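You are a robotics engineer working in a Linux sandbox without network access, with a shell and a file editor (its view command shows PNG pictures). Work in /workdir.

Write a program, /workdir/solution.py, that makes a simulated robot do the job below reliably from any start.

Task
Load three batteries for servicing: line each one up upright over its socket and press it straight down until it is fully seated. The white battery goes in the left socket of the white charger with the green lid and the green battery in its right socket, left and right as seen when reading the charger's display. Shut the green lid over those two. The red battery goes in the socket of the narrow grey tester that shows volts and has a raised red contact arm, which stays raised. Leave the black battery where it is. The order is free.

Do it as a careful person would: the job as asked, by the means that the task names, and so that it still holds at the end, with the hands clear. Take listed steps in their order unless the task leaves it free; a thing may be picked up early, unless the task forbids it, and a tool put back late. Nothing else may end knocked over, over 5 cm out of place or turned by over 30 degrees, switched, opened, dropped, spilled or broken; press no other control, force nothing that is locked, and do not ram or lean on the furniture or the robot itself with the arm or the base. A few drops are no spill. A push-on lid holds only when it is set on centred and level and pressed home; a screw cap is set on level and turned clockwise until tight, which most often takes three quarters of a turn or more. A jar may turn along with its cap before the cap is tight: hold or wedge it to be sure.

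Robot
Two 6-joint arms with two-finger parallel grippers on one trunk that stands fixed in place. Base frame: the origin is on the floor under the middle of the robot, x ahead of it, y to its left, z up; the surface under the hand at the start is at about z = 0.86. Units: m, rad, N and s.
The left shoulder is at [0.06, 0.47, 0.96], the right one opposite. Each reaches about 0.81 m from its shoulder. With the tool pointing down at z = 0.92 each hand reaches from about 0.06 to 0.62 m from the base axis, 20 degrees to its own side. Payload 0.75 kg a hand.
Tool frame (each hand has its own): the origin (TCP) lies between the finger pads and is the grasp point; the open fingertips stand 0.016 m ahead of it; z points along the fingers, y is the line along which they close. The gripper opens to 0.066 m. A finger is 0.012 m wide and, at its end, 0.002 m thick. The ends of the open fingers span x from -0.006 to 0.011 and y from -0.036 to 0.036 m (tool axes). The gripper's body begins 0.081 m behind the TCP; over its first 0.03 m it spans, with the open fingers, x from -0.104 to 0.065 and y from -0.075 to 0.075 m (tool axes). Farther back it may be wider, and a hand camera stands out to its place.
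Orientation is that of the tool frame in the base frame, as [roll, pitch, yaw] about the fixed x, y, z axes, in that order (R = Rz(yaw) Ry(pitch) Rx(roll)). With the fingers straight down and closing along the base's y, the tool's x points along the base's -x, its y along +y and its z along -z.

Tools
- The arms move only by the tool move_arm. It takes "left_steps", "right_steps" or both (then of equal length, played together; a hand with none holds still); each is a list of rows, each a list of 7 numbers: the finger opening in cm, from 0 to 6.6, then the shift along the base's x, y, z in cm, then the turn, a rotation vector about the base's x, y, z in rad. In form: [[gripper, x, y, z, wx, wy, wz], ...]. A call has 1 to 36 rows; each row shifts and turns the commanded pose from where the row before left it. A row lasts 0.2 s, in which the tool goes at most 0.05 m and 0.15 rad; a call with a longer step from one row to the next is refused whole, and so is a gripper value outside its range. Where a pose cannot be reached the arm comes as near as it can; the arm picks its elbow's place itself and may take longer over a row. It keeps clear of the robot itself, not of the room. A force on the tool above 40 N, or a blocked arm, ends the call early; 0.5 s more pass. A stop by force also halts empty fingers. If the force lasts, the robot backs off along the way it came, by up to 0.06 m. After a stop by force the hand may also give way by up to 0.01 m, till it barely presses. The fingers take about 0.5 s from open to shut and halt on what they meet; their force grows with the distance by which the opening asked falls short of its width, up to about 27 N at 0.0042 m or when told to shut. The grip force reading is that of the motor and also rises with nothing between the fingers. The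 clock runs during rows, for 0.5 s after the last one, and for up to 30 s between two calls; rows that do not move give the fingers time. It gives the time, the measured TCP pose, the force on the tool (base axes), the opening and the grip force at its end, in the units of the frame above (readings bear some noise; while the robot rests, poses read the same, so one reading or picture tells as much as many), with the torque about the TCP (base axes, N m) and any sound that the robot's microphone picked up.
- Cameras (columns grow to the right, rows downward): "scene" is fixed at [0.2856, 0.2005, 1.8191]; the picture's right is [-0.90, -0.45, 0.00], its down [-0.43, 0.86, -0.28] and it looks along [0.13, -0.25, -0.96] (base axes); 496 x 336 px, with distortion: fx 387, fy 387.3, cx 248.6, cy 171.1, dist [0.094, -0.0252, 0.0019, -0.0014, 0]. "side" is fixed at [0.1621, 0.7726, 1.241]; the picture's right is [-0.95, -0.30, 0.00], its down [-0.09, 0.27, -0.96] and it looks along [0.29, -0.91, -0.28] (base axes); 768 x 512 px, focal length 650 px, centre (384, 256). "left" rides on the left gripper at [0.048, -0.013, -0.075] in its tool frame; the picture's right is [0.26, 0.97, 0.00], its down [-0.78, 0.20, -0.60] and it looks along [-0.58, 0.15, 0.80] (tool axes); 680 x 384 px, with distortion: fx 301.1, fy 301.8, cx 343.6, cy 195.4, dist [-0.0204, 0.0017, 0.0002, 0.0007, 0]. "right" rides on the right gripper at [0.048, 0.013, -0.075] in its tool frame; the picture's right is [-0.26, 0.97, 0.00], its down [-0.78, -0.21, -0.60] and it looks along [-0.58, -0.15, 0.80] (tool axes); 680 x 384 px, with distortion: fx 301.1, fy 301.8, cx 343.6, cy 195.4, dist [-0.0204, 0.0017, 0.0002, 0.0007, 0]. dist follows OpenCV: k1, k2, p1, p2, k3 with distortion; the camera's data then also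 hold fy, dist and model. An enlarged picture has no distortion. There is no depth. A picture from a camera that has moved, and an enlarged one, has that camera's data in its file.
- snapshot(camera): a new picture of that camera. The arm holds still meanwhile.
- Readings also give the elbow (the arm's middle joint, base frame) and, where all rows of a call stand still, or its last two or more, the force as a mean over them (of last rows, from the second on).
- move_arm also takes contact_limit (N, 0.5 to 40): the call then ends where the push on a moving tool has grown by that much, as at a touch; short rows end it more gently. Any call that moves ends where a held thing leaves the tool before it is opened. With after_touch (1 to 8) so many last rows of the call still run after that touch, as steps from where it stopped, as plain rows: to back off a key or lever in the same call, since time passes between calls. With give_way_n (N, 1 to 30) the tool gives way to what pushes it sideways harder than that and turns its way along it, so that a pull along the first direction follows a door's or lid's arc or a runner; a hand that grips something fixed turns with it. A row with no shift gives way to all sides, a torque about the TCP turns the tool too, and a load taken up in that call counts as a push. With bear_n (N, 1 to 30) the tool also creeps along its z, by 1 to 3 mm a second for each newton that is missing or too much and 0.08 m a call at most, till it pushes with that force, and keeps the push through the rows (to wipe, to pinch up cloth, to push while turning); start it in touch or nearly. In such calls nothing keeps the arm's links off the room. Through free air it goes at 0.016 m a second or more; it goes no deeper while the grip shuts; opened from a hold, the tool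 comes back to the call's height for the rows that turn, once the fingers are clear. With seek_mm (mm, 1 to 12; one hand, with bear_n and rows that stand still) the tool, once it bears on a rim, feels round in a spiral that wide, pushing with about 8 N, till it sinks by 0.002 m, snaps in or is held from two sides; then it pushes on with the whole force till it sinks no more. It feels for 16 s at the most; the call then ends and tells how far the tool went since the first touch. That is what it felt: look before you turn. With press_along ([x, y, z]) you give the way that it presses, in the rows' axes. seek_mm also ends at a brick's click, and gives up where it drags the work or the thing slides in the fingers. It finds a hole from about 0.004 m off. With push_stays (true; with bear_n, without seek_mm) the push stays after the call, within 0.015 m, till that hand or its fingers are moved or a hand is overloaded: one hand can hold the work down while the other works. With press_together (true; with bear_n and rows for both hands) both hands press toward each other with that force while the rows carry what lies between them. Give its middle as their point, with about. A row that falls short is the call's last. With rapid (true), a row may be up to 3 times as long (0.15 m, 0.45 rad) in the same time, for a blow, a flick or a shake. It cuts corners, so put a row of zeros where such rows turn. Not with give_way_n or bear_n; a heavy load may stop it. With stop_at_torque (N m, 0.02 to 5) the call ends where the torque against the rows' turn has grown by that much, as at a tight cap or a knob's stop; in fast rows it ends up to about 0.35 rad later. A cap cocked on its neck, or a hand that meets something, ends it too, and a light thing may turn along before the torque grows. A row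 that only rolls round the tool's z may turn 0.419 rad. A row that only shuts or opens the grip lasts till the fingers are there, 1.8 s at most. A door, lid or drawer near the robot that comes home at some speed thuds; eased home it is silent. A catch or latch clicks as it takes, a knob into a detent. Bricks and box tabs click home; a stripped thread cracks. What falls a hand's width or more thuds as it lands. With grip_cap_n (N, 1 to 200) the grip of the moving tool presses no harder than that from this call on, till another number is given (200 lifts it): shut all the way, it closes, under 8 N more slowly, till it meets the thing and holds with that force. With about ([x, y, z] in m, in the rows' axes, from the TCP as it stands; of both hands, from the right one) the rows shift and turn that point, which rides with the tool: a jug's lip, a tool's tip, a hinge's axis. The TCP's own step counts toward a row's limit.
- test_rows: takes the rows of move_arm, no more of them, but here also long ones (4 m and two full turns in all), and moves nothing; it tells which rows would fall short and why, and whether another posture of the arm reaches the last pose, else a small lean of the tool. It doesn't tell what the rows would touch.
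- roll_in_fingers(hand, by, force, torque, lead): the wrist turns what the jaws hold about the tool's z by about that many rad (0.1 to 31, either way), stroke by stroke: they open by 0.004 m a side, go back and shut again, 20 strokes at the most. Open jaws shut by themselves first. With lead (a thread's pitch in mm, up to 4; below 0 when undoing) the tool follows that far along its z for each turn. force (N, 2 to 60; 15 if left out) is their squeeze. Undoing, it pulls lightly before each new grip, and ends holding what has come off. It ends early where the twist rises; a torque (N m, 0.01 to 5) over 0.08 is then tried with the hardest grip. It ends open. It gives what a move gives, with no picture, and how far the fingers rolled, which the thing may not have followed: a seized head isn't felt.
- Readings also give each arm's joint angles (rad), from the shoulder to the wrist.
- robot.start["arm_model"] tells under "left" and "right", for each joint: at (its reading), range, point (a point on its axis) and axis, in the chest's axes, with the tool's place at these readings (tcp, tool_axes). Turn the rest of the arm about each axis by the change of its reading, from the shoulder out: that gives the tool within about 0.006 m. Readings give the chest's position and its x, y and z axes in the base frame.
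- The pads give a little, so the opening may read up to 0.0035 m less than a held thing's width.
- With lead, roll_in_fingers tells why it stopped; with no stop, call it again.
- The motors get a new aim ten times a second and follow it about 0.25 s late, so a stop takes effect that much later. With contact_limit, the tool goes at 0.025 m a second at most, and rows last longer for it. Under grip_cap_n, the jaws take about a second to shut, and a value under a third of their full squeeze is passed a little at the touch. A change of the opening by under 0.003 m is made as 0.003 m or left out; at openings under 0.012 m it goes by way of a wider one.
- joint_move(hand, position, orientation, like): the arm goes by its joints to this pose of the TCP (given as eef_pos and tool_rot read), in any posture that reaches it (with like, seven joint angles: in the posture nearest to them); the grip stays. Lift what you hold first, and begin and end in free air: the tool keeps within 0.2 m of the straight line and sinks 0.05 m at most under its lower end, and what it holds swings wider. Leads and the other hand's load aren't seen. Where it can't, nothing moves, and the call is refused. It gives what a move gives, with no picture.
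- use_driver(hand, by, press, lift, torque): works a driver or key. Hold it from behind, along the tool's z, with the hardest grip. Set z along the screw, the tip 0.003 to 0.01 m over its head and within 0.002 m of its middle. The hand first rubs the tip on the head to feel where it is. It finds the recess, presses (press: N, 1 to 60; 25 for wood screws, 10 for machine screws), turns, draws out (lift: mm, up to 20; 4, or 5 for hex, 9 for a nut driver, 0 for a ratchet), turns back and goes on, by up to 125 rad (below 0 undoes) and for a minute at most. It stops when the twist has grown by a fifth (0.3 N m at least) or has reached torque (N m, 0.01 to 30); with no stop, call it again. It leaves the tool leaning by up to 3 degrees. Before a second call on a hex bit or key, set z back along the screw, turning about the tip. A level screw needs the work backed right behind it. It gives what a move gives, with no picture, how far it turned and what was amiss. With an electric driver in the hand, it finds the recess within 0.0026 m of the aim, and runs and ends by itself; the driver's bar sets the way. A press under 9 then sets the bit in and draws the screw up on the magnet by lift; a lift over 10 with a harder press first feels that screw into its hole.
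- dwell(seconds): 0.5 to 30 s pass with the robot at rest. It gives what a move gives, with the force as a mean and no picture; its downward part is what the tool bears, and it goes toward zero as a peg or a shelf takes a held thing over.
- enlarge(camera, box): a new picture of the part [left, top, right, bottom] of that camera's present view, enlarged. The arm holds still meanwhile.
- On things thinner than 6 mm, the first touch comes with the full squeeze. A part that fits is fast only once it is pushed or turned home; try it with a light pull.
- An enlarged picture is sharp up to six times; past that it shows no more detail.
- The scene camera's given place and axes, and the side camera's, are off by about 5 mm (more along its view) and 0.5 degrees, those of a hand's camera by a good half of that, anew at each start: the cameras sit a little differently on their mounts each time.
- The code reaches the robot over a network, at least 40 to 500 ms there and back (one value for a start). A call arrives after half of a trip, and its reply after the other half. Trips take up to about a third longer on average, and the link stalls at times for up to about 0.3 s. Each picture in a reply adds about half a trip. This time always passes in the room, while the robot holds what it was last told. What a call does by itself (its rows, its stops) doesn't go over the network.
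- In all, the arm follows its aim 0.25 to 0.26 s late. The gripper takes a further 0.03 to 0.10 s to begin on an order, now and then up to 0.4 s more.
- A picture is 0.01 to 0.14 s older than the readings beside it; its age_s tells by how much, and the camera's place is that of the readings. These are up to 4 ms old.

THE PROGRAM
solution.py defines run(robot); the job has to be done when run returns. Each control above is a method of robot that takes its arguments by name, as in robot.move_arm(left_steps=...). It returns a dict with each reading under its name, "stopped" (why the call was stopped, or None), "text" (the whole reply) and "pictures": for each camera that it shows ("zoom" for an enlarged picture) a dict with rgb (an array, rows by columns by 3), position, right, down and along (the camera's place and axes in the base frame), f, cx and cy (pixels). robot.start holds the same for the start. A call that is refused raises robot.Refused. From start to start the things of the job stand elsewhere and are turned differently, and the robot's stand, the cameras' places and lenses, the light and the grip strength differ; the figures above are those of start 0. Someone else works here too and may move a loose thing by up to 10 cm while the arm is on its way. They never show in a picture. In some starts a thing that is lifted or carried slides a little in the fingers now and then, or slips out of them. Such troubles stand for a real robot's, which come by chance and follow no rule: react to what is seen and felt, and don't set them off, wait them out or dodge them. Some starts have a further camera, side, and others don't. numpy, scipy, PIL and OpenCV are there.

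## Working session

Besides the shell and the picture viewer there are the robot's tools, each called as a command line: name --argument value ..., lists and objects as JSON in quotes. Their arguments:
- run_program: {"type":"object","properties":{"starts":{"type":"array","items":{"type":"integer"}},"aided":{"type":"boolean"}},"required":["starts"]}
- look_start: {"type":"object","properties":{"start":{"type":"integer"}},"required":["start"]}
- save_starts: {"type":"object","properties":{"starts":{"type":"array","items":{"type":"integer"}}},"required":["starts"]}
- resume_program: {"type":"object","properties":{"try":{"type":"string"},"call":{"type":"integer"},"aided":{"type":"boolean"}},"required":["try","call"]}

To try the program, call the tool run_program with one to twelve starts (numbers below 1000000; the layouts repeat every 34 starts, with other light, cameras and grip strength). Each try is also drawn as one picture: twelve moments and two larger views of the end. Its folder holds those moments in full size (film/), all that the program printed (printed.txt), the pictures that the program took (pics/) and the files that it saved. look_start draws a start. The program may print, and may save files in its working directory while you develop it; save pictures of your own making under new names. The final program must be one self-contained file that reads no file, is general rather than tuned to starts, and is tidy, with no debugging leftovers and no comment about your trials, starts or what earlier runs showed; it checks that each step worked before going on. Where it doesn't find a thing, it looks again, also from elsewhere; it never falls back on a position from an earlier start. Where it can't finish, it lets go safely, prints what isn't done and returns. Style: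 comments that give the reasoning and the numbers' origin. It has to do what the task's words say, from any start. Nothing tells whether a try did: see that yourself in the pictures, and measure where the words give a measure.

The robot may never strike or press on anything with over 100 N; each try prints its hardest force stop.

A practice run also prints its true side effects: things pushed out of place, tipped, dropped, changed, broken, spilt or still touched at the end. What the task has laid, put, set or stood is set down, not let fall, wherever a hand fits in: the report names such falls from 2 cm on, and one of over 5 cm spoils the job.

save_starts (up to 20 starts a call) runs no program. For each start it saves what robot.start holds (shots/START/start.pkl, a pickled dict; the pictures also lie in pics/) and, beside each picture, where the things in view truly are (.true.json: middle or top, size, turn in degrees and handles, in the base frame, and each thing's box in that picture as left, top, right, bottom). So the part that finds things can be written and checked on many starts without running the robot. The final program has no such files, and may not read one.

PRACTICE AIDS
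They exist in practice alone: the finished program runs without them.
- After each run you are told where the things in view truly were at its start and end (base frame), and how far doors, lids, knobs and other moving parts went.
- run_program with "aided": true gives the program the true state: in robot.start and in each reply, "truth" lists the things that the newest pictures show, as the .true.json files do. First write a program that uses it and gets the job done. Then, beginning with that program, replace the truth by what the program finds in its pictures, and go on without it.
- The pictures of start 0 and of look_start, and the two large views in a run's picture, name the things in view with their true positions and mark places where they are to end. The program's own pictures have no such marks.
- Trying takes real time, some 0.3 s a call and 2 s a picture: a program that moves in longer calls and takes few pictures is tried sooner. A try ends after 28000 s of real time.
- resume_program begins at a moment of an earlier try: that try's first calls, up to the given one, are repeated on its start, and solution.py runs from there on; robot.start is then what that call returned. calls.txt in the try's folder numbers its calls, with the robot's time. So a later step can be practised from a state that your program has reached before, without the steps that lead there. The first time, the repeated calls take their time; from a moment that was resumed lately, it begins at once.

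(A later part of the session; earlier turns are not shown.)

```bash
cd /workdir; cat dev/p_shapes.py dev/p_view.py dev/p_things.py
```

```text
# ----------------------------------------------------------------------------------------------
# Shapes: each can be hit by rays, and gives its outline as seen from a point
# ----------------------------------------------------------------------------------------------
def spaced(a, b, step):
    n = max(1, int(np.linalg.norm(b - a) / step))
    return a + np.outer((np.arange(n) + 0.5) / n, b - a)


class Hull:
    """A convex solid, given by its corners, with its edges rounded by `bevel`."""

    def __init__(self, corners, colour, bevel=0.0, weight=1.0, pose=None):
        self.colour, self.bevel, self.weight, self.pose = colour, bevel, weight, pose or Pose()
        corners = np.array(corners, float)
        hull = ConvexHull(corners)
        self.corners, planes = corners, hull.equations
        self.hull = corners + bevel * np.sign(corners - corners.mean(0))  # corners that enclose it
        self.edges = [(corners[np.intersect1d(hull.simplices[i], hull.simplices[j])], planes[[i, j]])
                      for i, near in enumerate(hull.neighbors) for j in near
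                      if j > i and planes[i, :3] @ planes[j, :3] < 0.999]
        self.planes = np.unique(planes.round(7), axis=0) - [0, 0, 0, bevel]
        if bevel:
            # A chamfer along each edge stands for its rounding when rays are cast.
            normals = unit([faces[:, :3].sum(0) for _, faces in self.edges])
            offsets = -(corners @ normals.T).max(0) - bevel
            self.planes = np.vstack([self.planes, np.c_[normals, offsets]])

    def placed(self, pose):
        twin = copy.copy(self)
        twin.pose = pose @ self.pose
        return twin

    def middle(self):
        return self.pose(self.corners.mean(0))

    def gap(self, points):
        """How far the points lie outside the solid, at least (below zero: inside)."""
        return (self.pose.inv()(points) @ self.planes[:, :3].T + self.planes[:, 3]).max(-1)

    def hit(self, eye, rays):
        """Distance along each ray to the solid (inf for a miss)."""
        height = self.planes[:, :3] @ self.pose.inv()(eye) + self.planes[:, 3]
        slope = rays @ self.pose.R @ self.planes[:, :3].T
        t = -height / np.where(slope == 0, 1e-12, slope)
        enter, leave = np.where(slope < 0, t, 0).max(1), np.where(slope < 0, np.inf, t).min(1)
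        return np.where(enter < leave, enter, np.inf)

    def outline(self, eye, step):
        """Points of the silhouette, and the outward normal at each."""
        eye, points, normals = self.pose.inv()(eye), [], []
        for (a, b), faces in self.edges:
            facing = faces[:, :3] @ eye + faces[:, 3] - self.bevel
            if facing[0] * facing[1] < 0:
                n = unit(np.cross(b - a, eye - a))
                n *= np.sign(n @ (a - self.corners.mean(0)))
                line = spaced(a, b, step) + self.bevel * n
                points.append(line)
                normals.append(np.tile(n, (len(line), 1)))
        return self.pose(np.vstack(points)), np.vstack(normals) @ self.pose.R.T


def box(xs, ys, zs, colour, bevel=0.0, weight=1.0, pose=None):
    spans = [(low + bevel, high - bevel) for low, high in (xs, ys, zs)]
    return Hull(list(itertools.product(*spans)), colour, bevel, weight, pose)


class Rod(Hull):
    """A round solid along z."""

    def __init__(self, radius, zs, colour, weight=1.0, pose=None):
        self.radius, self.zs = radius, zs
        self.colour, self.weight, self.pose = colour, weight, pose or Pose()
        self.corners = np.outer(zs, UP)
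        a = np.arange(24) * np.pi / 12
        self.hull = np.vstack([np.c_[radius * np.cos(a), radius * np.sin(a), 0 * a + z] for z in zs])
        self.planes = np.vstack([np.c_[np.cos(a), np.sin(a), 0 * a, 0 * a - radius],
                                 [[0, 0, -1, zs[0]], [0, 0, 1, -zs[1]]]])

    def outline(self, eye, step):
        eye, r = self.pose.inv()(eye), self.radius
        toward, half = np.arctan2(eye[1], eye[0]), np.arccos(min(1.0, r / np.hypot(*eye[:2])))
        points, normals = [], []
        for a in (toward - half, toward + half):
            n = np.array([np.cos(a), np.sin(a), 0])
            points.append(spaced(r * n + self.zs[0] * UP, r * n + self.zs[1] * UP, step))
            normals.append(np.tile(n, (len(points[-1]), 1)))
        # Of an end that faces the eye the far arc is silhouette, of one that doesn't the near arc.
        for z, out in zip(self.zs, (-1, 1)):
            faces = (eye[2] - z) * out > 0
            middle, span = (toward + np.pi, np.pi - half) if faces else (toward, half)
            count = max(3, int(2 * span * r / step))
            a = middle + span * ((np.arange(count) + 0.5) / count * 2 - 1)
            rim = np.c_[r * np.cos(a), r * np.sin(a), 0 * a + z]
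            n = unit(np.cross(np.c_[-np.sin(a), np.cos(a), 0 * a], eye - rim))
            points.append(rim)
            normals.append(n * np.sign(((rim - np.mean(self.zs) * UP) * n).sum(1))[:, None])
        return self.pose(np.vstack(points)), np.vstack(normals) @ self.pose.R.T


def cast(shapes, eye, rays):
    """For each ray the distance to the first shape it meets, and that shape's index (-1: none)."""
    depths = np.array([s.hit(eye, rays) for s in shapes])
    nearest = depths.min(0)
    return nearest, np.where(np.isfinite(nearest), depths.argmin(0), -1)


def gaps(shapes, points):
    return np.min([shape.gap(points) for shape in shapes], axis=0)
# ----------------------------------------------------------------------------------------------
# Pictures
# ----------------------------------------------------------------------------------------------
def tones(rgb, wood):
    """Red, and the excess of green and of blue over it, all relative to the bench's colour. Shadows on
    the bench change only the first, while white and steel show in the last, bright or shaded."""
    relative = (np.asarray(rgb, np.float32) / np.asarray(wood, np.float32))
    return relative - relative[..., :1] * np.float32([0, 1, 1])


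class View:
    """A picture without its lens distortion, and the camera's pose as given with it."""

    def __init__(self, picture):
        rgb = np.ascontiguousarray(picture["rgb"]).astype(np.float32)
        self.f = np.array([picture["f"], picture.get("fy", picture["f"])], float)
        self.centre = np.array([picture["cx"], picture["cy"]]) - 0.5  # pixel middles lie at +0.5
        self.size = np.array(rgb.shape[1::-1])
        self.valid = np.ones(rgb.shape[:2], bool)
        if picture.get("dist") is not None:
            K = np.array([[self.f[0], 0, self.centre[0]], [0, self.f[1], self.centre[1]], [0, 0, 1]])
            maps = cv2.initUndistortRectifyMap(K, np.array(picture["dist"], float), None, K,
                                               tuple(int(n) for n in self.size), cv2.CV_32FC1)
            rgb = cv2.remap(rgb, *maps, cv2.INTER_CUBIC, borderMode=cv2.BORDER_REPLICATE)
            self.valid = np.all([(m >= 0) & (m <= n - 1) for m, n in zip(maps, self.size)], axis=0)
        self.rgb = np.clip(rgb, 0, 255)
        u, _, vt = np.linalg.svd(np.array([picture["right"], picture["down"], picture["along"]]).T)
        self.given = Pose(picture["position"], u @ vt)
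        self._slopes = {}
        # Light and colour cast differ from camera to camera, so colours are judged against the bench's.
        warmth = np.log((self.rgb[..., :2] + 5) / (self.rgb[..., 1:] + 5))
        woody = np.all((warmth > [0.08, 0.2]) & (warmth < [0.45, 0.65]), axis=2) & (self.rgb[..., 0] > 70)
        self.wood = np.median(self.rgb[woody], axis=0) if woody.mean() > 0.02 else np.array(WOOD, float)
        self.tones = tones(self.rgb, self.wood)
        r, g, b = np.moveaxis(cv2.GaussianBlur(self.tones, (0, 0), 0.7), -1, 0)
        red, green = (g < -0.2 * r) & (r > 0.25), (g > 0.15 * r + 0.04) & (g > b + 0.1 * r)
        black = (r < 0.42) & ~red & ~green
        white = (b > 0.2 * r) & ~black & ~red & ~green
        self.labels = np.select([white, green, red, black], range(4), BARE)  # indices into COLOURS

    def pixels(self, local):
        """Where points in the camera's frame show."""
        return local[..., :2] / np.maximum(local[..., 2:], 1e-4) * self.f + self.centre

    def rays(self, pixels):
        flat = (np.asarray(pixels, float) - self.centre) / self.f
        return unit(np.concatenate([flat, np.ones_like(flat[..., :1])], axis=-1))

    def shows(self, pixels, margin=3):
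        inside = np.all((pixels >= margin) & (pixels <= self.size - 1 - margin), axis=-1)
        at = np.clip(pixels, 0, self.size - 1).astype(int)
        return inside & self.valid[at[..., 1], at[..., 0]]

    def at(self, image, local):
        """The values of an image of this size where points in the camera's frame show."""
        column, row = np.moveaxis(np.rint(np.clip(self.pixels(local), 0, self.size - 1)).astype(int), -1, 0)
        return image[row, column]

    def cover(self, shapes):
        """Which pixels show one of these shapes (in the camera's frame)."""
        mask = np.zeros(self.labels.shape, np.uint8)
        for shape in shapes:
            corners = shape.pose(shape.hull)
            corners[:, 2] = corners[:, 2].clip(0.005)
            cv2.fillConvexPoly(mask, cv2.convexHull(np.rint(self.pixels(corners)).astype(np.int32)), 1)
        return mask > 0

    def slopes(self, blur):
        """Colour gradients (x then y, three channels each) of the picture blurred by so many pixels.

        They are relative to the local brightness and saturate at about a 25 % step, so that an edge
        counts alike in any light and a strong edge cannot outvote several fair ones.
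        """
        if blur not in self._slopes:
            smooth = cv2.GaussianBlur(self.tones, (0, 0), blur)
            g = np.dstack([cv2.Sobel(smooth, -1, 1, 0), cv2.Sobel(smooth, -1, 0, 1)]) * (2.5 * blur / 8)
            knee = 0.25 * (cv2.GaussianBlur(smooth[..., 0], (0, 0), 2 * blur) + 0.3)
            self._slopes[blur] = g / np.sqrt((g * g).sum(2) + knee * knee)[..., None]
        return self._slopes[blur]


def sample(image, pixels):
    """Bilinear values of the image at pixels (any leading shape); zero outside it."""
    flat = pixels.reshape(-1, 2).astype(np.float32)
    grid = np.zeros((-(-len(flat) // 1000) * 1000, 2), np.float32)  # remap takes no long rows
    grid[:len(flat)] = flat
    values = cv2.remap(image, grid.reshape(-1, 1000, 2), None, cv2.INTER_LINEAR)
    return values.reshape(len(grid), -1)[:len(flat)].reshape(*pixels.shape[:-1], -1)


class Edges:
    """The visible outline points of some shapes (in the camera's frame), with the colour step expected
    across each. `others` may hide them or lie behind them; where nothing does, the bench shows. Beside
    a shape whose colour is None any step will do."""

    def __init__(self, view, shapes, others=(), spacing=5.0):
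        eye, everything = np.zeros(3), [*shapes, *others]
        parts = [(i, *s.outline(eye, spacing * np.linalg.norm(s.middle()) / view.f[0]))
                 for i, s in enumerate(shapes) if s.weight and s.middle()[2] > 0.015]
        parts = parts or [(0, np.zeros((0, 3)), np.zeros((0, 3)))]
        owner = np.concatenate([np.full(len(p), i) for i, p, _ in parts])
        points, outward = (np.vstack([part[k] for part in parts]) for k in (1, 2))
        pixels = view.pixels(points)
        normals = unit(outward[:, :2] / view.f)
        keep = (points[:, 2] > 0.015) & view.shows(pixels)
        owner, points, pixels, normals = owner[keep], points[keep], pixels[keep], normals[keep]
        # An outline point shows if its own shape lies just inside it and nothing nearer just outside.
        _, inner = cast(everything, eye, view.rays(pixels - 1.2 * normals))
        depth, outer = cast(everything, eye, view.rays(pixels + 1.2 * normals))
        colours = tones([s.colour or [np.nan] * 3 for s in everything] + [WOOD], WOOD)
        step = colours[outer] - colours[owner]
        contrast = np.linalg.norm(step, axis=1) / (np.linalg.norm(colours[outer] + colours[owner], axis=1) + 0.5)
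        step, contrast = np.nan_to_num(step), np.nan_to_num(contrast, nan=1.0)
        keep = (inner == owner) & (depth > np.linalg.norm(points, axis=1) - 0.0025) & (contrast > 0.08)
        self.owner, self.points, self.pixels, self.normals = owner[keep], points[keep], pixels[keep], normals[keep]
        self.step = unit(step[keep])
        self.weight = np.array([s.weight for s in shapes])[self.owner] * np.minimum(1, contrast[keep] / 0.2)

    def __len__(self):
        return len(self.points)

    def expected_part(self, slopes):
        """How much of the colour slopes across the outline (..., point, colour) is as expected."""
        return np.where(self.step.any(1), (slopes * self.step).sum(-1), np.linalg.norm(slopes, axis=-1))

    def agreement(self, view, blur, pixels):
        """How well the picture's gradients at these pixels match the outline, point by point (1 at best)."""
        at = np.rint(np.clip(pixels, 0, view.size - 1)).astype(int)
        seen = view.slopes(blur)[at[..., 1], at[..., 0]]
        across = seen[..., :3] * self.normals[:, :1] + seen[..., 3:] * self.normals[:, 1:]
        return self.expected_part(across) * np.all(np.abs(at - pixels) < 1, axis=-1)

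    def offsets(self, view, reach):
        """How far along its normal the picture's edge lies from each point, and how clear it is (0 to 1)."""
        t = np.arange(-reach - 3, reach + 3.01, 0.5)
        line = self.pixels[:, None] + t[:, None] * self.normals[:, None]
        side = self.normals[:, None, ::-1] * [1, -1]
        colour = sum(sample(view.tones, line + k * side) for k in range(-2, 3)) / 5
        slope = gaussian_filter1d(colour, 2.0, axis=1, order=1, mode="nearest") * 2
        along = self.expected_part(slope.swapaxes(0, 1)).T
        strength = along.clip(0) * (along / (np.linalg.norm(slope, axis=2) + 1e-6)) ** 2
        peak = (strength[:, 1:-1] >= strength[:, :-2]) & (strength[:, 1:-1] > strength[:, 2:])
        knee = 0.025 * (gaussian_filter1d(colour[..., 0], 4.0, axis=1, mode="nearest") + 0.5)
        clear = (strength ** 2 / (strength ** 2 + knee ** 2))[:, 1:-1] * peak * (np.abs(t[1:-1]) <= reach)
        clear *= view.shows(line[:, 1:-1], 2)
        best = (clear * np.exp(-0.5 * (t[1:-1] / reach) ** 2)).argmax(1)
        rows = np.arange(len(self))
        a, b, c = (along[rows, best + k] for k in range(3))
        fine = np.clip(0.5 * (a - c) / np.minimum(a - 2 * b + c, -1e-6), -1, 1)
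        return t[best + 1] + 0.5 * fine, clear[rows, best]

    def jacobian(self, view, pivot):
        """Pixels along the normal for a shift, and a turn about pivot, of the shapes (camera axes)."""
        m = self.normals * view.f
        g = np.c_[m, -(m * self.points[:, :2]).sum(1) / self.points[:, 2]] / self.points[:, 2:]
        return np.hstack([g, np.cross(self.points - pivot, g)])


Fit = collections.namedtuple("Fit", "pose share count")


def refine(view, shapes, pose, prior, sigma, others=(), reaches=(8, 5, 3, 2, 2), pivot=(0, 0, 0), swell=0.3):
    """Fit the pose (in the camera's frame) of a set of shapes to the picture's edges.

    sigma: how far the pose may lie from `prior`, as three shifts and three turns in the shapes' own
    axes about their point `pivot`. swell: by how many pixels the whole outline may look too wide or
    too narrow. Gives the pose, the share of the outline found within 1.5 pixels of it, and the number
    of outline points.
    """
    share, count = 0.0, 0
    for reach in reaches:
        edges = Edges(view, placed(shapes, pose), others)
        count = len(edges)
        if count < 8:
            return Fit(pose, 0.0, count)
        gap, clear = edges.offsets(view, reach)
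        axes, centre = block_diag(prior.R, prior.R), pose(pivot)
        J = np.c_[edges.jacobian(view, centre) @ axes, np.ones(count)]
        off = np.r_[np.r_[centre - prior(pivot), turn_of(pose.R @ prior.R.T)] @ axes, 0]
        stiff, step = 1 / np.square([*sigma, swell]), np.zeros(7)
        # Neighbouring points share their errors, so each counts as being good to a pixel only.
        for scale in np.array([1.0, 0.6, 0.4, 0.3, 0.3]) * reach:
            w = edges.weight * clear / (1 + ((gap - J @ step) / scale) ** 2) ** 2
            step = np.linalg.solve(J.T @ (w[:, None] * J) + np.diag(stiff), J.T @ (w * gap) - stiff * off)
        pose = pose.nudged(axes @ step[:6], centre)
        share = np.average(clear * (np.abs(gap - J @ step) < 1.5), weights=edges.weight)
    return Fit(pose, share, count)


def sweep(view, shapes, poses, shifts, others=()):
    """Try each pose with each shift (all in the camera's frame; the shifts form a regular grid).
    Gives the best shifted pose for each, the one whose outline agrees most with the picture first."""
    found = []
    for pose in poses:
        pitch = np.linalg.norm(shifts[1] - shifts[0]) * view.f[0] / np.linalg.norm(pose.p)
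        blur = float(np.clip(np.round(0.7 * pitch), 1, 5))
        edges = Edges(view, placed(shapes, pose), others, spacing=2 + 2 * blur)
        if len(edges) >= 6:
            scores = edges.agreement(view, blur, view.pixels(edges.points + shifts[:, None])) @ edges.weight
            found.append((scores.max() / np.sqrt(edges.weight.sum()), pose.shifted(shifts[scores.argmax()])))
    return [pose for _, pose in sorted(found, key=lambda pair: -pair[0])]


def grid(radii, step):
    """Points on a regular grid that reaches so far from the origin along x, y and z."""
    return step * np.array(list(itertools.product(*(range(-n, n + 1) for n in np.rint(np.divide(radii, step)).astype(int)))))


def track(view, shapes, guesses, shifts, sigma, others=(), pivot=(0, 0, 0), swell=0.3):
    """Fit shapes that are expected at the first guess, but may be near any guess moved by any shift."""
    expected = guesses[0]
    fits = [refine(view, shapes, pose, expected, sigma, others, pivot=pivot, swell=swell)
            for pose in [expected, *sweep(view, shapes, guesses, shifts, others)[:3]]]
    return max(fits, key=lambda fit: fit.share * np.sqrt(fit.count))


def skin(shapes, step):
    """Points about `step` apart on the surface of these shapes."""
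    corners = np.vstack([shape.pose(shape.hull) for shape in shapes])
    points = (corners.min(0) + corners.max(0)) / 2 + grid(np.ptp(corners, axis=0) / 2 + step, step)
    return points[np.abs(gaps(shapes, points)) <= step / 2]
# ----------------------------------------------------------------------------------------------
# The things of the job. Sizes are measured on enlarged pictures; colours are as they show when
# the bench shows as WOOD.
# ----------------------------------------------------------------------------------------------
BENCH = 0.86  # the height of the bench, as the task gives it
WOOD, DARK, STEEL = (175, 135, 85), (38, 34, 31), (165, 158, 150)
SLEEVES = {"white": (190, 178, 162), "green": (52, 100, 42), "red": (150, 35, 25), "black": (35, 31, 27)}
COLOURS, BARE = list(SLEEVES), 4  # what a pixel may show: one of these colours, or else bare bench
CELL_RADIUS, CELL_LENGTH = 0.007, 0.050
FLOOR, RIM = 0.022, 0.044  # a socket's floor and rim over the bench; its 18 mm leave 2 mm a side
HINGE, LID_OPEN = np.array([0.062, 0.0, 0.076]), np.radians(100)

# A device's x runs from its display to its hinge, so whoever reads the display has +y on the left.
SOCKETS = {"white": ("charger", np.array([0.02, 0.03, FLOOR])),
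           "green": ("charger", np.array([0.02, -0.03, FLOOR])),
           "red": ("tester", np.array([0.02, 0.0, FLOOR]))}


def mm(*values):
    return np.array(values, float) / 1000


def battery_shapes(colour, shaded=False):
    """Body, label, cap and top; z rises from the foot. In the open the cap's metal looks like the bench.
    In the hand's shadow the cap and a white sleeve may be lighter or darker than what is behind them."""
    sleeve = None if shaded and colour == "white" else SLEEVES[colour]
    cap, top = (None, None) if shaded else (WOOD, STEEL)
    return [Rod(0.0068, mm(0.4, 36.2), sleeve), Rod(0.00725, mm(3, 33), sleeve),
            Rod(0.00675, mm(36.2, 47.3), cap), Rod(0.0065, mm(47.3, 47.7), top, weight=0.5)]


def socket_shape(colour):
    return box(mm(-12.9, 12.9), mm(-12.9, 12.9), (0, RIM - FLOOR), DARK, 0.0008, pose=Pose(SOCKETS[colour][1]))


def lid_shapes(angle):
    hinge = Pose(HINGE, about_y(angle) @ about_z(np.pi))
    return [box(mm(0.7, 62.2), mm(-49.6, 49.6), mm(-3.1, 4.3), SLEEVES["green"], 0.002, 0.5, hinge),
            box(mm(62, 78.3), mm(-24.8, 24.8), mm(-1.9, 3.4), DARK, 0.0015, 0.5, hinge)]


def charger_shapes(lid=LID_OPEN):
    """Sockets, case, plinth (its shadow blurs its outline), hinge wall, display and lid."""
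    return [socket_shape("white"), socket_shape("green"),
            box(mm(-65, 65), mm(-65, 65), mm(5.6, 22), (195, 182, 168), 0.0048),
            box(mm(-65, 65), mm(-65, 65), mm(2, 9.8), DARK, 0.001, 0.3),
            box(mm(51.5, 64), mm(-49.3, 49.3), mm(20, 73.2), (170, 160, 150), 0.002),
            box(mm(-53.3, -30), mm(-32.4, 51.2), mm(21.9, 22.4), (8, 14, 6)), *lid_shapes(lid)]


def tester_shapes():
    """Socket, case, plinth, post, display, contact arm and test button."""
    hinge = Pose(mm(62, 0, 79), about_y(LID_OPEN) @ about_z(np.pi))
    return [socket_shape("red"), box(mm(-70, 70), mm(-42.4, 42.4), mm(5.6, 22), (118, 108, 102), 0.0024),
            box(mm(-70, 70), mm(-43, 43), mm(2, 9.8), DARK, 0.001, 0.3),
            box(mm(56.1, 67.9), mm(-11.8, 11.8), mm(22, 75.7), DARK, 0.0015),
            box(mm(-60.8, -34.9), mm(-20.2, 42.3), mm(21.9, 22.4), (160, 160, 130)),
            box(mm(-3.7, 66.9), mm(-9.8, 9.8), mm(-2.5, 2.8), SLEEVES["red"], 0.0015, 0.5, hinge),
            Rod(0.0087, mm(22, 27.5), SLEEVES["red"], pose=Pose(mm(-18, -28, 0)))]


def finger_shapes(gap):
    """Each finger's wedge, knuckle and root in the tool's frame, for that reading of the gap."""
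    shapes = []
    for side in (1, -1):
        def across(*span):
            return sorted(side * (gap / 2 + mm(*span)))
        wedge = [*itertools.product(mm(-2.9, 7.4), across(1, 2.8), [0.020]),
                 *itertools.product(mm(-20.5, 17.5), across(5.7, 24.9), [-0.030])]
        shapes += [Hull(wedge, DARK),
                   Rod(0.0099, across(6, 27.4), DARK, 0.0, Pose(mm(17.7, 0, -48.8), turn([-np.pi / 2, 0, 0]))),
                   box(mm(-21, 20), across(6, 25), mm(-81, -29), DARK, weight=0.0)]
    return shapes


def hand_shapes(gap):
    """Fingers, camera, finger rail, the block opposite the camera, and wrist, in the tool's frame."""
    spans = [((30, 66), (-28, 28), (-100, -66)), ((-35, 35), (-75, 75), (-115, -81)),
             ((-112, -30), (-22, 22), (-140, -90)), ((-40, 40), (-40, 40), (-240, -110))]
    return finger_shapes(gap) + [box(*(mm(*span) for span in block), DARK) for block in spans]


def placed(shapes, pose):
    return [shape.placed(pose) for shape in shapes]
```

```bash
cd /workdir; cat dev/p_hand.py dev/p_find.py
```

```text
# ----------------------------------------------------------------------------------------------
# Arms
# ----------------------------------------------------------------------------------------------
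UPPER_ARM, FOREARM, WRIST_TO_TCP = 0.3059, 0.300, 0.200  # from the arm model's joint points


class Setback(Exception):
    """A step did not work out; the hands retire and the bench is surveyed anew."""


def tool_axes(heading, tilt):
    """The tool's orientation with level jaws, leaning by `tilt` from straight down toward `heading`."""
    return about_z(heading) @ about_y(-tilt) @ np.diag([-1.0, 1.0, -1.0])


def between(a, b, shares):
    twist = turn_of(b.R @ a.R.T)
    return [Pose(a.p + s * (b.p - a.p), turn(s * twist) @ a.R) for s in shares]


def way(a, b, step):
    """Poses from a (left out) to b, at most `step` metres and 3 * step radians apart."""
    length = max(np.linalg.norm(b.p - a.p), np.linalg.norm(turn_of(b.R @ a.R.T)) / 3)
    count = max(1, int(np.ceil(length / step)))
    return between(a, b, np.arange(1, count + 1) / count)


class Hand:
    """One arm. Its readings are degrees and millimetres off the truth, so every pose here is the read
    one corrected by `shift` and `skew`, which the hand's camera keeps up to date."""

    def __init__(self, robot, readings, name):
        self.robot, self.readings, self.name = robot, readings, name
        side = 1 if name == "left" else -1
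        self.shoulder = np.array([0.06, 0.47 * side, 0.96])
        along, right = unit([-0.577, 0.1528 * side, 0.8022]), unit([0.256 * side, 0.9667, 0])
        self.mount = Pose([0.048, -0.013 * side, -0.075], np.c_[right, np.cross(along, right), along])
        # Parked, the hand hangs over the robot's own base, where it hides none of the bench.
        self.parking = Pose([0.11, 0.2 * side, 1.12], tool_axes(-1.3 * side, 0))
        self.shift, self.skew, self.calibrated = np.zeros(3), np.eye(3), False
        self.opening = self.read("finger_gap")
        self.held, self.colour = None, None  # the battery between the fingers: its pose in the tool's frame

    def read(self, key):
        return np.array(self.readings[f"{self.name}_{key}"], float)

    def pose(self):
        return Pose(self.read("eef_pos") + self.shift,
                    Rotation.from_euler("xyz", self.read("tool_rot")).as_matrix() @ self.skew)

    def camera(self):
        return self.pose() @ self.mount

    def correct(self, camera):
        """Take the camera's pose as a picture has shown it."""
        now, true = self.pose(), camera @ self.mount.inv()
        self.shift, self.skew = self.shift + true.p - now.p, self.skew @ now.R.T @ true.R

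    def bearing(self, point):
        return np.arctan2(*(point - self.shoulder)[1::-1])

    def posture(self, pose):
        """For a tool pose: the wrist's distance from the shoulder, and the wrist's three angles."""
        R = pose.R @ self.skew.T
        wrist = pose.p - self.shift - WRIST_TO_TCP * R[:, 2] - self.shoulder
        span = np.linalg.norm(wrist)
        droop = np.arccos(np.clip((span ** 2 + FOREARM ** 2 - UPPER_ARM ** 2) / (2 * span * FOREARM), -1, 1))
        forearm = about_z(np.arctan2(wrist[1], wrist[0])) @ about_y(np.arccos(wrist[2] / span) + droop)
        M = forearm.T @ R
        return span, np.arctan2(M[1, 2], M[0, 2]), np.arccos(np.clip(M[2, 2], -1, 1)), np.arctan2(M[2, 1], -M[2, 0])

    def strain(self, poses):
        """A cost that grows as the worst of these poses nears the arm's limits: 0.606 m of reach, a
        straight wrist (where the forearm would whirl), and the ends of the wrist's joints."""
        span, roll, bend, twist = np.array([self.posture(pose) for pose in poses]).T
        nearness = [(span - 0.57) / 0.015, (0.24 - span) / 0.03, (0.45 - bend) / 0.15, (bend - 1.9) / 0.15,
                    (np.abs(roll) - 1.3) / 0.6, (np.abs(twist) - 1.6) / 0.8]
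        worst = np.max(nearness, axis=1).clip(0)
        return np.inf if worst.max() > 1.9 else np.sum(worst ** 2)

    def follow(self, poses, still=1):
        """Play rows through these poses, counted from where the hand is; False if it fell short."""
        poses = [self.pose(), *poses]
        grip = float(np.clip(100 * self.opening, 0, 6.6))
        rows = [[grip, *(100 * (b.p - a.p)).tolist(), *turn_of(b.R @ a.R.T).tolist()]
                for a, b in zip(poses, poses[1:])] + [[grip, 0, 0, 0, 0, 0, 0]] * still
        for first in range(0, len(rows), 36):
            reply = self.robot.move_arm(**{f"{self.name}_steps": rows[first:first + 36]})
            self.readings.update(reply)
            if self.held and self.read("finger_gap") < CELL_RADIUS:
                self.held, self.colour = None, None
                raise Setback(f"the battery has slipped out of the {self.name} hand")
            if reply["stopped"]:
                raise Setback(f"the {self.name} arm was stopped: {reply['stopped']}")
            if any("out of reach" in key for key in reply):
                return False
        return True

    def glide(self, *targets, step=0.01):
        poses = [self.pose(), *targets]
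        return self.follow([pose for a, b in zip(poses, poses[1:]) for pose in way(a, b, step)])

    def settle(self, target, near, step=0.008, tries=6):
        """Go until the readings are within `near` of the target. Friction leaves the joints short of
        their aim, so what is missing is asked for again."""
        for left in range(tries, -1, -1):
            now = self.pose()
            if np.all(np.abs(target.p - now.p) <= near) and np.linalg.norm(turn_of(target.R @ now.R.T)) < 0.03:
                return True
            if left:
                self.glide(target, step=step)
        return False

    def creep(self, start, target, step=0.006):
        """Follow a line closely and slowly. When the shoulder reverses it sticks for about 25 mm of the
        way, so that the tool would dip by as much in a single move toward the robot."""
        for pose in way(start, target, step):
            self.glide(pose, step=0.0015)
            self.settle(pose, 0.0035, step=0.002, tries=4)

    def set_fingers(self, opening):
        self.opening = opening
        self.follow([], still=4)

    def look(self):
        return take(self.robot, self.name)

    def fingers(self):
        return placed(finger_shapes(self.read("finger_gap")), self.mount.inv())

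    def load(self):
        return placed(battery_shapes(self.colour), self.mount.inv() @ self.held) if self.held else []

    def find_mount(self, view):
        """The camera sits some 2 mm and 0.3 degrees off its given place; the open fingers show how."""
        fit = track(view, finger_shapes(self.read("finger_gap")), [self.mount.inv()], grid([0.005] * 3, 0.00125),
                    [0.002] * 3 + [0.005] * 3, pivot=self.mount.p)
        if fit.share > 0.4:
            self.mount = fit.pose.inv()


def take(robot, camera, box=None):
    reply = robot.snapshot(camera=camera) if box is None else robot.enlarge(camera=camera, box=[int(n) for n in box])
    return View(reply["pictures"][camera if box is None else "zoom"])
# ----------------------------------------------------------------------------------------------
# Finding things in a picture. `camera` is the camera's pose and `scenery` the shapes of other
# things that are known, both in the base frame.
# ----------------------------------------------------------------------------------------------
FREE, FIXED = 1.0, 1e-4  # spreads for what a fit may and may not change
MIDDLE = np.array([0.0, 0.0, CELL_LENGTH / 2])  # of a battery, in its own frame


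def find_device(view, camera, shapes, last):
    """Fit a device where it was last seen or, failing that, anywhere in reach with its display more or
    less toward the robot."""
    eye = camera.inv()

    def fit_at(pose):
        fit = refine(view, shapes, pose, pose, (0.01, 0.01, FIXED, FIXED, FIXED, 0.2), reaches=(4, 3, 2, 2))
        return fit._replace(pose=camera @ fit.pose)

    fits = [fit_at(eye @ last)] if last else []
    if not fits or fits[0].share < 0.7:
        guesses = [eye @ Pose([0.5, 0, BENCH] + spot, about_z(yaw))
                   for spot in grid((0.16, 0.32, 0), 0.16) for yaw in np.radians(np.arange(-50, 51, 10))]
        fits += map(fit_at, sweep(view, shapes, guesses, grid((0.08, 0.08, 0), 0.005) @ eye.R.T)[:5])
    return max(fits, key=lambda fit: fit.share * fit.count, default=Fit(None, 0.0, 0))


def find_lid(view, charger):
    """The angle of the lid of a charger at this pose (camera frame): where it covers most green."""
    green = view.labels == COLOURS.index("green")
    angles = np.radians(np.arange(0, 101, 5))
    covers = [view.cover(placed(lid_shapes(angle)[:1], charger)) for angle in angles]
    return angles[np.argmax([2 * np.sum(green & cover) - np.sum(cover) for cover in covers])]


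def likeness(view, middles, axis, covered):
    """How far the colours round each of these middles are those of a battery along `axis` (camera frame):
    a sleeve of one colour, a steel top, and bench all round except where `covered` by a known thing.
    Gives that (0 to 1), and for each colour how many pixels of the sleeve speak for it."""
    sight = unit(middles)
    side = unit(np.cross(axis, sight))
    front, rise = np.cross(axis, side), np.cross(sight, side)
    facing = -sight @ axis
    slant = np.sqrt(1 - facing ** 2)
    sleeve = [middles + (h - MIDDLE[2]) * axis + CELL_RADIUS * (np.cos(a) * front + np.sin(a) * side)
              for h in mm(4, 13, 22, 31) for a in (-0.95, -0.45, 0, 0.45, 0.95)]
    ring = np.arange(8) * np.pi / 4
    top = [middles + (0.0477 - MIDDLE[2]) * axis + 0.0045 * (np.cos(a) * front + np.sin(a) * side) for a in ring]
    margin = 0.0035
    length = (MIDDLE[2] * slant + CELL_RADIUS * np.abs(facing) + margin)[:, None]
    around = [middles + u * length * rise + v * (CELL_RADIUS + margin) * side
              for u, v in [(-1, 0), (1, 0), *itertools.product((-0.8, -0.3, 0.3, 0.8), (-1, 1))]]
    sleeve, top, around = np.array(sleeve), np.array(top), np.array(around)
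    own = np.array([(view.at(view.labels, sleeve) == k).mean(0) for k in range(len(COLOURS))]).T
    # Half of a coloured sleeve may be white print, and a quarter of the white one black print.
    votes = (own * [1, 3, 3, 1.7]) ** 2
    votes *= own.sum(1, keepdims=True) / (votes.sum(1, keepdims=True) + 1e-9)
    steel = (view.at(view.labels, top) == COLOURS.index("white")).mean(0)
    near = view.at(view.labels, around)
    free = ((near == BARE) | view.at(covered, around) & (near != votes.argmax(1))).mean(0)
    sleeve_area, top_area = 0.036 * 2 * CELL_RADIUS * slant, np.pi * CELL_RADIUS ** 2 * facing.clip(0)
    # The top counts double: it is always lit, while a white sleeve in the shade looks like the bench.
    score = (sleeve_area * own.sum(1) + 2 * top_area * steel) / (sleeve_area + 2 * top_area) * free ** 2
    whole = view.shows(view.pixels(np.vstack([sleeve, top])), 0).all(0)
    return score * whole, votes * (sleeve_area * (view.f[0] / np.linalg.norm(middles, axis=1)) ** 2)[:, None]


class Cell:
    """What looks like a battery at rest: its pose, how much it looks like one (0 to 1), and for each
    colour how many pixels of its sleeve have shown it."""

    def __init__(self, pose, quality, votes):
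        self.pose, self.quality, self.votes = pose, quality, votes
        self.doubts = 0  # how often a hand's camera has failed to see it there

    def belief(self, colour):
        """Seen from straight above a battery shows no sleeve, and may then be of any colour."""
        return self.quality * 0.4 ** self.doubts * (self.votes[COLOURS.index(colour)] + 10) / (self.votes.sum() + 40)

    def middle(self):
        return self.pose(MIDDLE)

    def stands(self):
        return self.pose.R[2, 2] > 0.7


def find_cells(view, camera, spots, scenery):
    """The batteries that stand or lie at any of these spots of the bench."""
    eye = camera.inv()
    others = placed(scenery, eye)
    covered = view.cover(others)
    spots = spots[view.shows(view.pixels(eye(spots + CELL_RADIUS * UP)), -50)]
    spots = spots[gaps(scenery, spots + CELL_RADIUS * UP) > CELL_RADIUS / 2]
    seeds = []
    for R in [np.eye(3)] + [about_z(a) @ about_y(np.pi / 2) for a in np.arange(16) * np.pi / 8]:
        stands = R[2, 2] > 0.5
        middles = eye(spots + (MIDDLE[2] if stands else CELL_RADIUS) * UP)
        middles = middles[stands | (view.at(view.labels, middles) != BARE)]
        scores, _ = likeness(view, middles, eye.R @ R[:, 2], covered)
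        middles, scores = middles[scores > 0.3], scores[scores > 0.3]
        seen = cast(others, np.zeros(3), unit(middles))[0] > np.linalg.norm(middles, axis=1)
        seeds += [(score, Pose(middle - eye.R @ R @ MIDDLE, eye.R @ R), stands)
                  for score, middle in zip(scores[seen], middles[seen])]

    def overlap(a, b):
        return np.linalg.norm(np.cross(a(MIDDLE), unit(b(MIDDLE)))) < 2 * CELL_RADIUS

    tried, found = [], []
    for _, pose, stands in sorted(seeds, key=lambda seed: -seed[0]):
        if any(overlap(pose, other) and pose.R[:, 2] @ other.R[:, 2] > 0.5 for other in tried):
            continue
        tried.append(pose)
        votes = likeness(view, pose(MIDDLE)[None], pose.R[:, 2], covered)[1][0]
        # It may shift along the bench and turn about the vertical; the camera's height is less sure.
        sigma = (0.01, 0.01, 0.004, 0.01, 0.01, FIXED) if stands else (0.004, 0.01, 0.01, 0.3, 0.01, FIXED)
        fit = refine(view, battery_shapes(COLOURS[votes.argmax()]), pose, pose, sigma, others, (5, 3, 2, 2), MIDDLE)
        score, votes = likeness(view, fit.pose(MIDDLE)[None], fit.pose.R[:, 2], covered)
        if fit.share > 0.35 and fit.share * score[0] > 0.25:
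            found.append((fit.share * score[0], fit.pose, votes[0]))
    return [Cell(camera @ pose, quality, votes) for quality, pose, votes in found
            if not any(overlap(pose, other) for better, other, _ in found if better > quality)]
```

```bash
cd /workdir; cat dev/p_bench.py dev/p_plan.py
```

```text
# ----------------------------------------------------------------------------------------------
# What is on the bench. Places are as the scene camera gives them: all off by the same few
# millimetres, which each hand takes up when its own camera sights a thing.
# ----------------------------------------------------------------------------------------------
SPOTS = [0.5, 0, BENCH] + grid((0.27, 0.62, 0), 0.0025)  # the part of the bench that a hand can reach


class Bench:
    def __init__(self, robot):
        self.robot = robot
        self.places = {"charger": None, "tester": None}
        self.lid = LID_OPEN
        self.cells = []  # the batteries that rest on the bench
        self.seated, self.carried = set(), set()  # the colours of the others
        self.clutter = self.free = np.zeros((0, 3))  # points in other things, and on the bare bench

    def socket(self, colour):
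        """The middle of the floor of the socket that is meant for this battery."""
        device, floor = SOCKETS[colour]
        return self.places[device](floor)

    def shapes(self, device):
        """A device and the batteries seated in it, in its own frame."""
        shapes = charger_shapes(self.lid) if device == "charger" else tester_shapes()
        for colour in self.seated:
            if SOCKETS[colour][0] == device:
                shapes += placed(battery_shapes(colour), Pose(SOCKETS[colour][1]))
        return shapes

    def scenery(self, but=None):
        return [shape for device, place in self.places.items() if device != but
                for shape in placed(self.shapes(device), place)]

    def loose(self, but=None):
        return [shape for colour, cell in self.named().items() if cell is not but
                for shape in placed(battery_shapes(colour), cell.pose)]

    def obstacles(self, but=None):
        """Points on all that a hand must keep clear of, but for one battery or device."""
        things = [placed(self.shapes(device), place) for device, place in self.places.items() if device != but]
        things += [placed(battery_shapes("black"), cell.pose) for cell in self.cells if cell is not but]
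        return cKDTree(np.vstack([self.clutter, *(skin(shapes, 0.005) for shapes in things)]))

    def named(self):
        """The loose batteries by colour. There is one of each, so the likeliest pairing is taken."""
        colours = [colour for colour in COLOURS if colour not in self.seated | self.carried]
        beliefs = np.array([[cell.belief(colour) for cell in self.cells] for colour in colours])
        return {colours[i]: self.cells[j] for i, j in zip(*linear_sum_assignment(-np.log(beliefs)))}

    def believed(self, colour):
        cell = self.named().get(colour)
        return cell.belief(colour) if cell else 0.0

    def add(self, cells, earlier=()):
        """Take in batteries just found. What was learnt `earlier` of one in the same place still holds."""
        for cell in cells:
            for twin in [*self.cells, *earlier]:
                if np.linalg.norm(twin.middle() - cell.middle()) < 2 * CELL_RADIUS:
                    cell.votes, cell.doubts = cell.votes + twin.votes, twin.doubts
                    if twin in self.cells:
                        self.cells.remove(twin)
                    break
            self.cells.append(cell)

    def survey(self):
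        """Look the bench over with the scene camera."""
        view = take(self.robot, "scene")
        for device in self.places:
            self.locate(view, device)
        self.check_sockets(view)
        self.count_cells(view)
        self.map_clutter(view)

    def locate(self, view, device):
        fit = find_device(view, view.given, self.shapes(device), self.places[device])
        if device == "charger" and fit.pose:
            lid = find_lid(view, view.given.inv() @ fit.pose)
            # The hinge holds nothing: the lid is open, shut, or propped at 25 degrees or more on a battery.
            lid = LID_OPEN if lid > np.radians(60) else 0.0 if lid < np.radians(16) else lid
            if lid != self.lid:
                self.lid = lid
                fit = find_device(view, view.given, self.shapes(device), fit.pose)
        if fit.share < 0.4:
            raise Setback(f"the {device} is not to be seen")
        self.places[device] = fit.pose

    def check_sockets(self, view):
        """A seated battery shows its bright top where an empty socket is black."""
        for colour in sorted(self.seated):
            if SOCKETS[colour][0] == "tester" or self.lid == LID_OPEN:
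                top = self.socket(colour) + CELL_LENGTH * UP + grid((0.004, 0.004, 0), 0.002)
                if np.mean(view.at(view.labels, view.given.inv()(top)) == COLOURS.index("white")) < 0.3:
                    print(f"The {colour} battery is not in its socket.")
                    self.seated.remove(colour)

    def count_cells(self, view):
        """In the whole picture a battery is a speck of six pixels, so parts of it are enlarged fourfold:
        first where batteries were and where specks are, then the rest, until all are found."""
        earlier, self.cells = self.cells, []
        eye, width = view.given.inv(), view.size // 4
        bare = (view.labels == BARE).astype(np.float32)
        specks = (1 - bare) * (cv2.blur(bare, (21, 21)) > 0.8) * ~view.cover(placed(self.scenery(), eye))
        spots = SPOTS[view.shows(view.pixels(eye(SPOTS)), 10)]
        worth = view.at(cv2.blur(bare, (31, 31)) + 300 * specks, eye(spots))
        for cell in earlier:
            worth[np.linalg.norm(spots - cell.middle(), axis=1) < 0.03] += 100
        for _ in range(10):
            unknown = [colour for colour in COLOURS if colour not in self.seated | self.carried
                       and self.believed(colour) < 0.2]
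            heat = np.zeros(bare.shape, np.float32)
            np.add.at(heat, tuple(view.pixels(eye(spots)).astype(int).T[::-1]), worth)
            heat = cv2.boxFilter(heat, -1, tuple(int(n) for n in width - 30), normalize=False,
                                 borderType=cv2.BORDER_CONSTANT)
            if not unknown or heat.max() < 200:
                break
            middle = np.unravel_index(cv2.GaussianBlur(heat, (0, 0), 5).argmax(), heat.shape)[::-1]
            corner = np.clip(middle - width / 2, 0, view.size - width)
            zoom = take(self.robot, "scene", [*corner, *(corner + width)])
            self.add(find_cells(zoom, zoom.given, SPOTS, self.scenery()), earlier)
            worth[zoom.shows(zoom.pixels(zoom.given.inv()(spots)), 35)] = 0

    def map_clutter(self, view):
        """One picture tells no heights. So whatever isn't bench or a known thing counts as high as the
        picture allows: up to 0.15 m, or 0.035 m if it is under 3.5 cm wide (cords, pens)."""
        eye, tone = view.given.inv(), cv2.blur(view.tones, (3, 3))
        wood = np.all(np.abs(tone[..., 1:]) < 0.12 * tone[..., :1], axis=2) & (tone[..., 0] > 0.6)
        _, parts, stats, _ = cv2.connectedComponentsWithStats(opened(wood, 7).astype(np.uint8))
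        rows, columns = np.nonzero((parts > 0) & (stats[parts, cv2.CC_STAT_AREA] > 0.01 * wood.size))
        top = np.zeros(wood.shape, np.uint8)
        if len(rows):
            cv2.fillConvexPoly(top, cv2.convexHull(np.c_[columns, rows].astype(np.int32)), 1)
        known = view.cover(placed(self.scenery() + self.loose(), eye))
        known = cv2.dilate(known.astype(np.uint8), np.ones((7, 7))) > 0
        other = opened((view.labels != BARE) & ~known, 2)
        feet = [0.55, 0, BENCH] + grid((0.4, 0.75, 0), 0.01)
        feet = feet[view.shows(view.pixels(eye(feet))) & (view.at(cv2.erode(top, np.ones((17, 17))), eye(feet)) > 0)]
        heights = np.arange(0.005, 0.15, 0.01)
        points = feet + np.outer(heights, UP)[:, None]
        wide = opened(other, int(0.035 * view.f[0] / (view.given.p[2] - BENCH)))
        solid = np.where(heights[:, None] < 0.04, view.at(other, eye(points)), view.at(wide, eye(points)))
        self.clutter = points[np.logical_and.accumulate(solid)]
        self.free = feet[view.at(opened(wood, 25) & (cv2.erode(top, np.ones((35, 35))) > 0), eye(feet))]


def opened(mask, width):
    """The mask without what is narrower than so many pixels."""
    disc = cv2.getStructuringElement(cv2.MORPH_ELLIPSE, (width, width))
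    return cv2.morphologyEx(mask.astype(np.uint8), cv2.MORPH_OPEN, disc) > 0
# ----------------------------------------------------------------------------------------------
# Planning. The charger is too far off for an upright hand, so a battery is gripped with the tool
# leaning, and keeps that lean until it is in its socket. It is round, so the heading is free at
# either end.
# ----------------------------------------------------------------------------------------------
PAD = mm(2, 0, 8)  # the middle of the pads, in the tool's frame
GRIP_HEIGHT = 0.043  # over the foot: the fingertips then stay 8 mm over the rim of the socket
OPENING = 0.036  # 11 mm of room on either side of a battery
HAND_POINTS = skin(hand_shapes(OPENING), 0.014)
# The ways in, as (back, up) from the end; from each station the camera, which rides behind the
# fingers and looks ahead, still has the battery's foot or the socket in view.
TO_BATTERY = mm((70, 45), (25, 18), (0, 0))
TO_SOCKET = mm((60, 40), (25, 34), (0, 30), (0, 0))


def grip_at(lean):
    """A battery's pose in the tool's frame when the tool leans so far from the battery's axis."""
    R = tool_axes(0, lean)
    return Pose(GRIP_HEIGHT * UP - R @ PAD, R).inv()


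def stations(foot, heading, held, offsets):
    """The tool's poses that put a held battery upright at these offsets from `foot`."""
    return [Pose(foot + about_z(heading) @ [-back, 0, up], about_z(heading)) @ held.inv() for back, up in offsets]


def crowding(obstacles, poses, margin=0.025, points=HAND_POINTS):
    """A cost that grows as the hand comes within `margin` of anything, in the worst of these poses."""
    distances, _ = obstacles.query([pose(points) for pose in poses], distance_upper_bound=margin)
    nearness = (1 - distances / margin).clip(0)
    return 2 * np.max(np.sum(nearness ** 2, axis=1)) + 8 * nearness.max() ** 3


def best_heading(hand, obstacles, foot, held, offsets):
    """The cost and heading of the best way in to a battery or socket at `foot`."""
    # Nothing should stand between the camera and the battery, either.
    sight_line = np.linspace(hand.mount.p, held(0.02 * UP), 12)[:8]
    points, options = np.vstack([HAND_POINTS, sight_line]), []
    for off in np.radians(np.arange(-100, 101, 10)):
        heading = hand.bearing(foot) + off
        poses = stations(foot, heading, held, offsets)
        cost = hand.strain(poses) + 0.3 * off ** 2 + 0.1 * heading ** 2
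        options.append((cost + crowding(obstacles, poses, points=points) if np.isfinite(cost) else cost, heading))
    return min(options)


def plan_load(bench, hands, colour, cell):
    """The hand, grip and heading with which to pick this battery up."""
    obstacles, options = bench.obstacles(but=cell), []
    for hand, lean in itertools.product(hands, np.radians(np.arange(15, 56, 5))):
        put, _ = best_heading(hand, obstacles, bench.socket(colour), grip_at(lean), TO_SOCKET)
        if np.isfinite(put):
            fetch, heading = best_heading(hand, obstacles, cell.pose.p, grip_at(lean), TO_BATTERY)
            # The more the tool leans, the less the camera sees of the socket.
            options.append((put + fetch + 4 * lean ** 2 + 60 * max(0, lean - np.pi / 4), hand, grip_at(lean), heading))
    cost, *plan = min(options, key=lambda option: option[0], default=[np.inf])
    if not np.isfinite(cost):
        raise Setback(f"no hand can take the {colour} battery to its socket")
    return plan


def plan_rest(bench, hand):
    """A free spot and the heading at which to stand the held battery on the bench."""
    obstacles = bench.obstacles()
    room = obstacles.query(bench.free + 0.01 * UP)[0]
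    spots = bench.free[room >= min(0.05, 0.8 * room.max())]
    spots = spots[np.argsort(np.linalg.norm(spots - [0.42, 0.4 * hand.shoulder[1], BENCH], axis=1))[:300:10]]
    options = [(*best_heading(hand, obstacles, spot, hand.held, TO_BATTERY), spot) for spot in spots]
    cost, heading, spot = min(options, key=lambda option: option[0], default=(np.inf, None, None))
    if not np.isfinite(cost):
        raise Setback("there is no free spot for the battery")
    return spot, heading


def route(hand, obstacles, target):
    """Up, across and down to the target, no higher than it takes to pass everything with room to spare."""
    start, options = hand.pose(), []
    points = np.vstack([HAND_POINTS, hand.held(np.outer(mm(0, 12, 24), UP))]) if hand.held else HAND_POINTS
    for height in BENCH + np.arange(0.11, 0.28, 0.02):
        corners = [Pose([*pose.p[:2], max(pose.p[2], height)], pose.R) for pose in (start, target)]
        across = way(*corners, 0.02)
        options.append((crowding(obstacles, across, 0.045, points) + 10 * height, [*corners, target]))
    return min(options, key=lambda option: option[0])[1]


# The lid is so light that it slams as soon as it is tipped past the vertical. So the open hand takes
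# its side edge between the fingers, askew: the rear finger tips it, and the front one bears it down.
# The way of the front fingertip, from the hinge in the charger's axes, for a hand coming from the right:
LID_WAY = mm((-8, 9, 36),  # 12 mm before the open lid; the rear fingertip is 10 mm in behind its edge
             (-30, 13, 36),  # the lid tips over and leans on the front finger
             (-54, 4, 36),
             (-64, -10, 22),  # the rear finger is out of the lid's way again
             (-67, -10, 4),
             (-66, -10, -12))  # 17 mm before the batteries; the tab slides off as the hand draws back


def lid_poses(charger, heading, lean):
    """The tool's poses for shutting the lid: a place to look from, the way of the lid, and the way out."""
    side, R = np.sign(heading), tool_axes(heading, lean)
    tips = HINGE + LID_WAY * [1, side, 1]
    back = about_z(heading) @ [-1, 0, 0]
    tips = [tips[0] + 0.07 * back + 0.02 * UP, tips[0] + 0.035 * back, *tips, tips[-1] + 0.04 * back]
    return [charger @ Pose(tip - R @ mm(2, 34 * side, 20), R) for tip in tips]


def plan_lid(bench, hands):
    obstacles, options = bench.obstacles(but="charger"), []
    for hand, heading, lean in itertools.product(hands, np.radians([-48, -42, -36, 36, 42, 48]),
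                                                 np.radians(np.arange(40, 66, 5))):
        poses = lid_poses(bench.places["charger"], heading, lean)
        options.append((hand.strain(poses) + crowding(obstacles, poses) + 30 * (abs(heading) - np.radians(42)) ** 2
                        + 10 * (lean - np.radians(50)) ** 2, hand, poses))
    cost, *plan = min(options, key=lambda option: option[0])
    if not np.isfinite(cost):
        raise Setback("no hand reaches the lid")
    return plan
```

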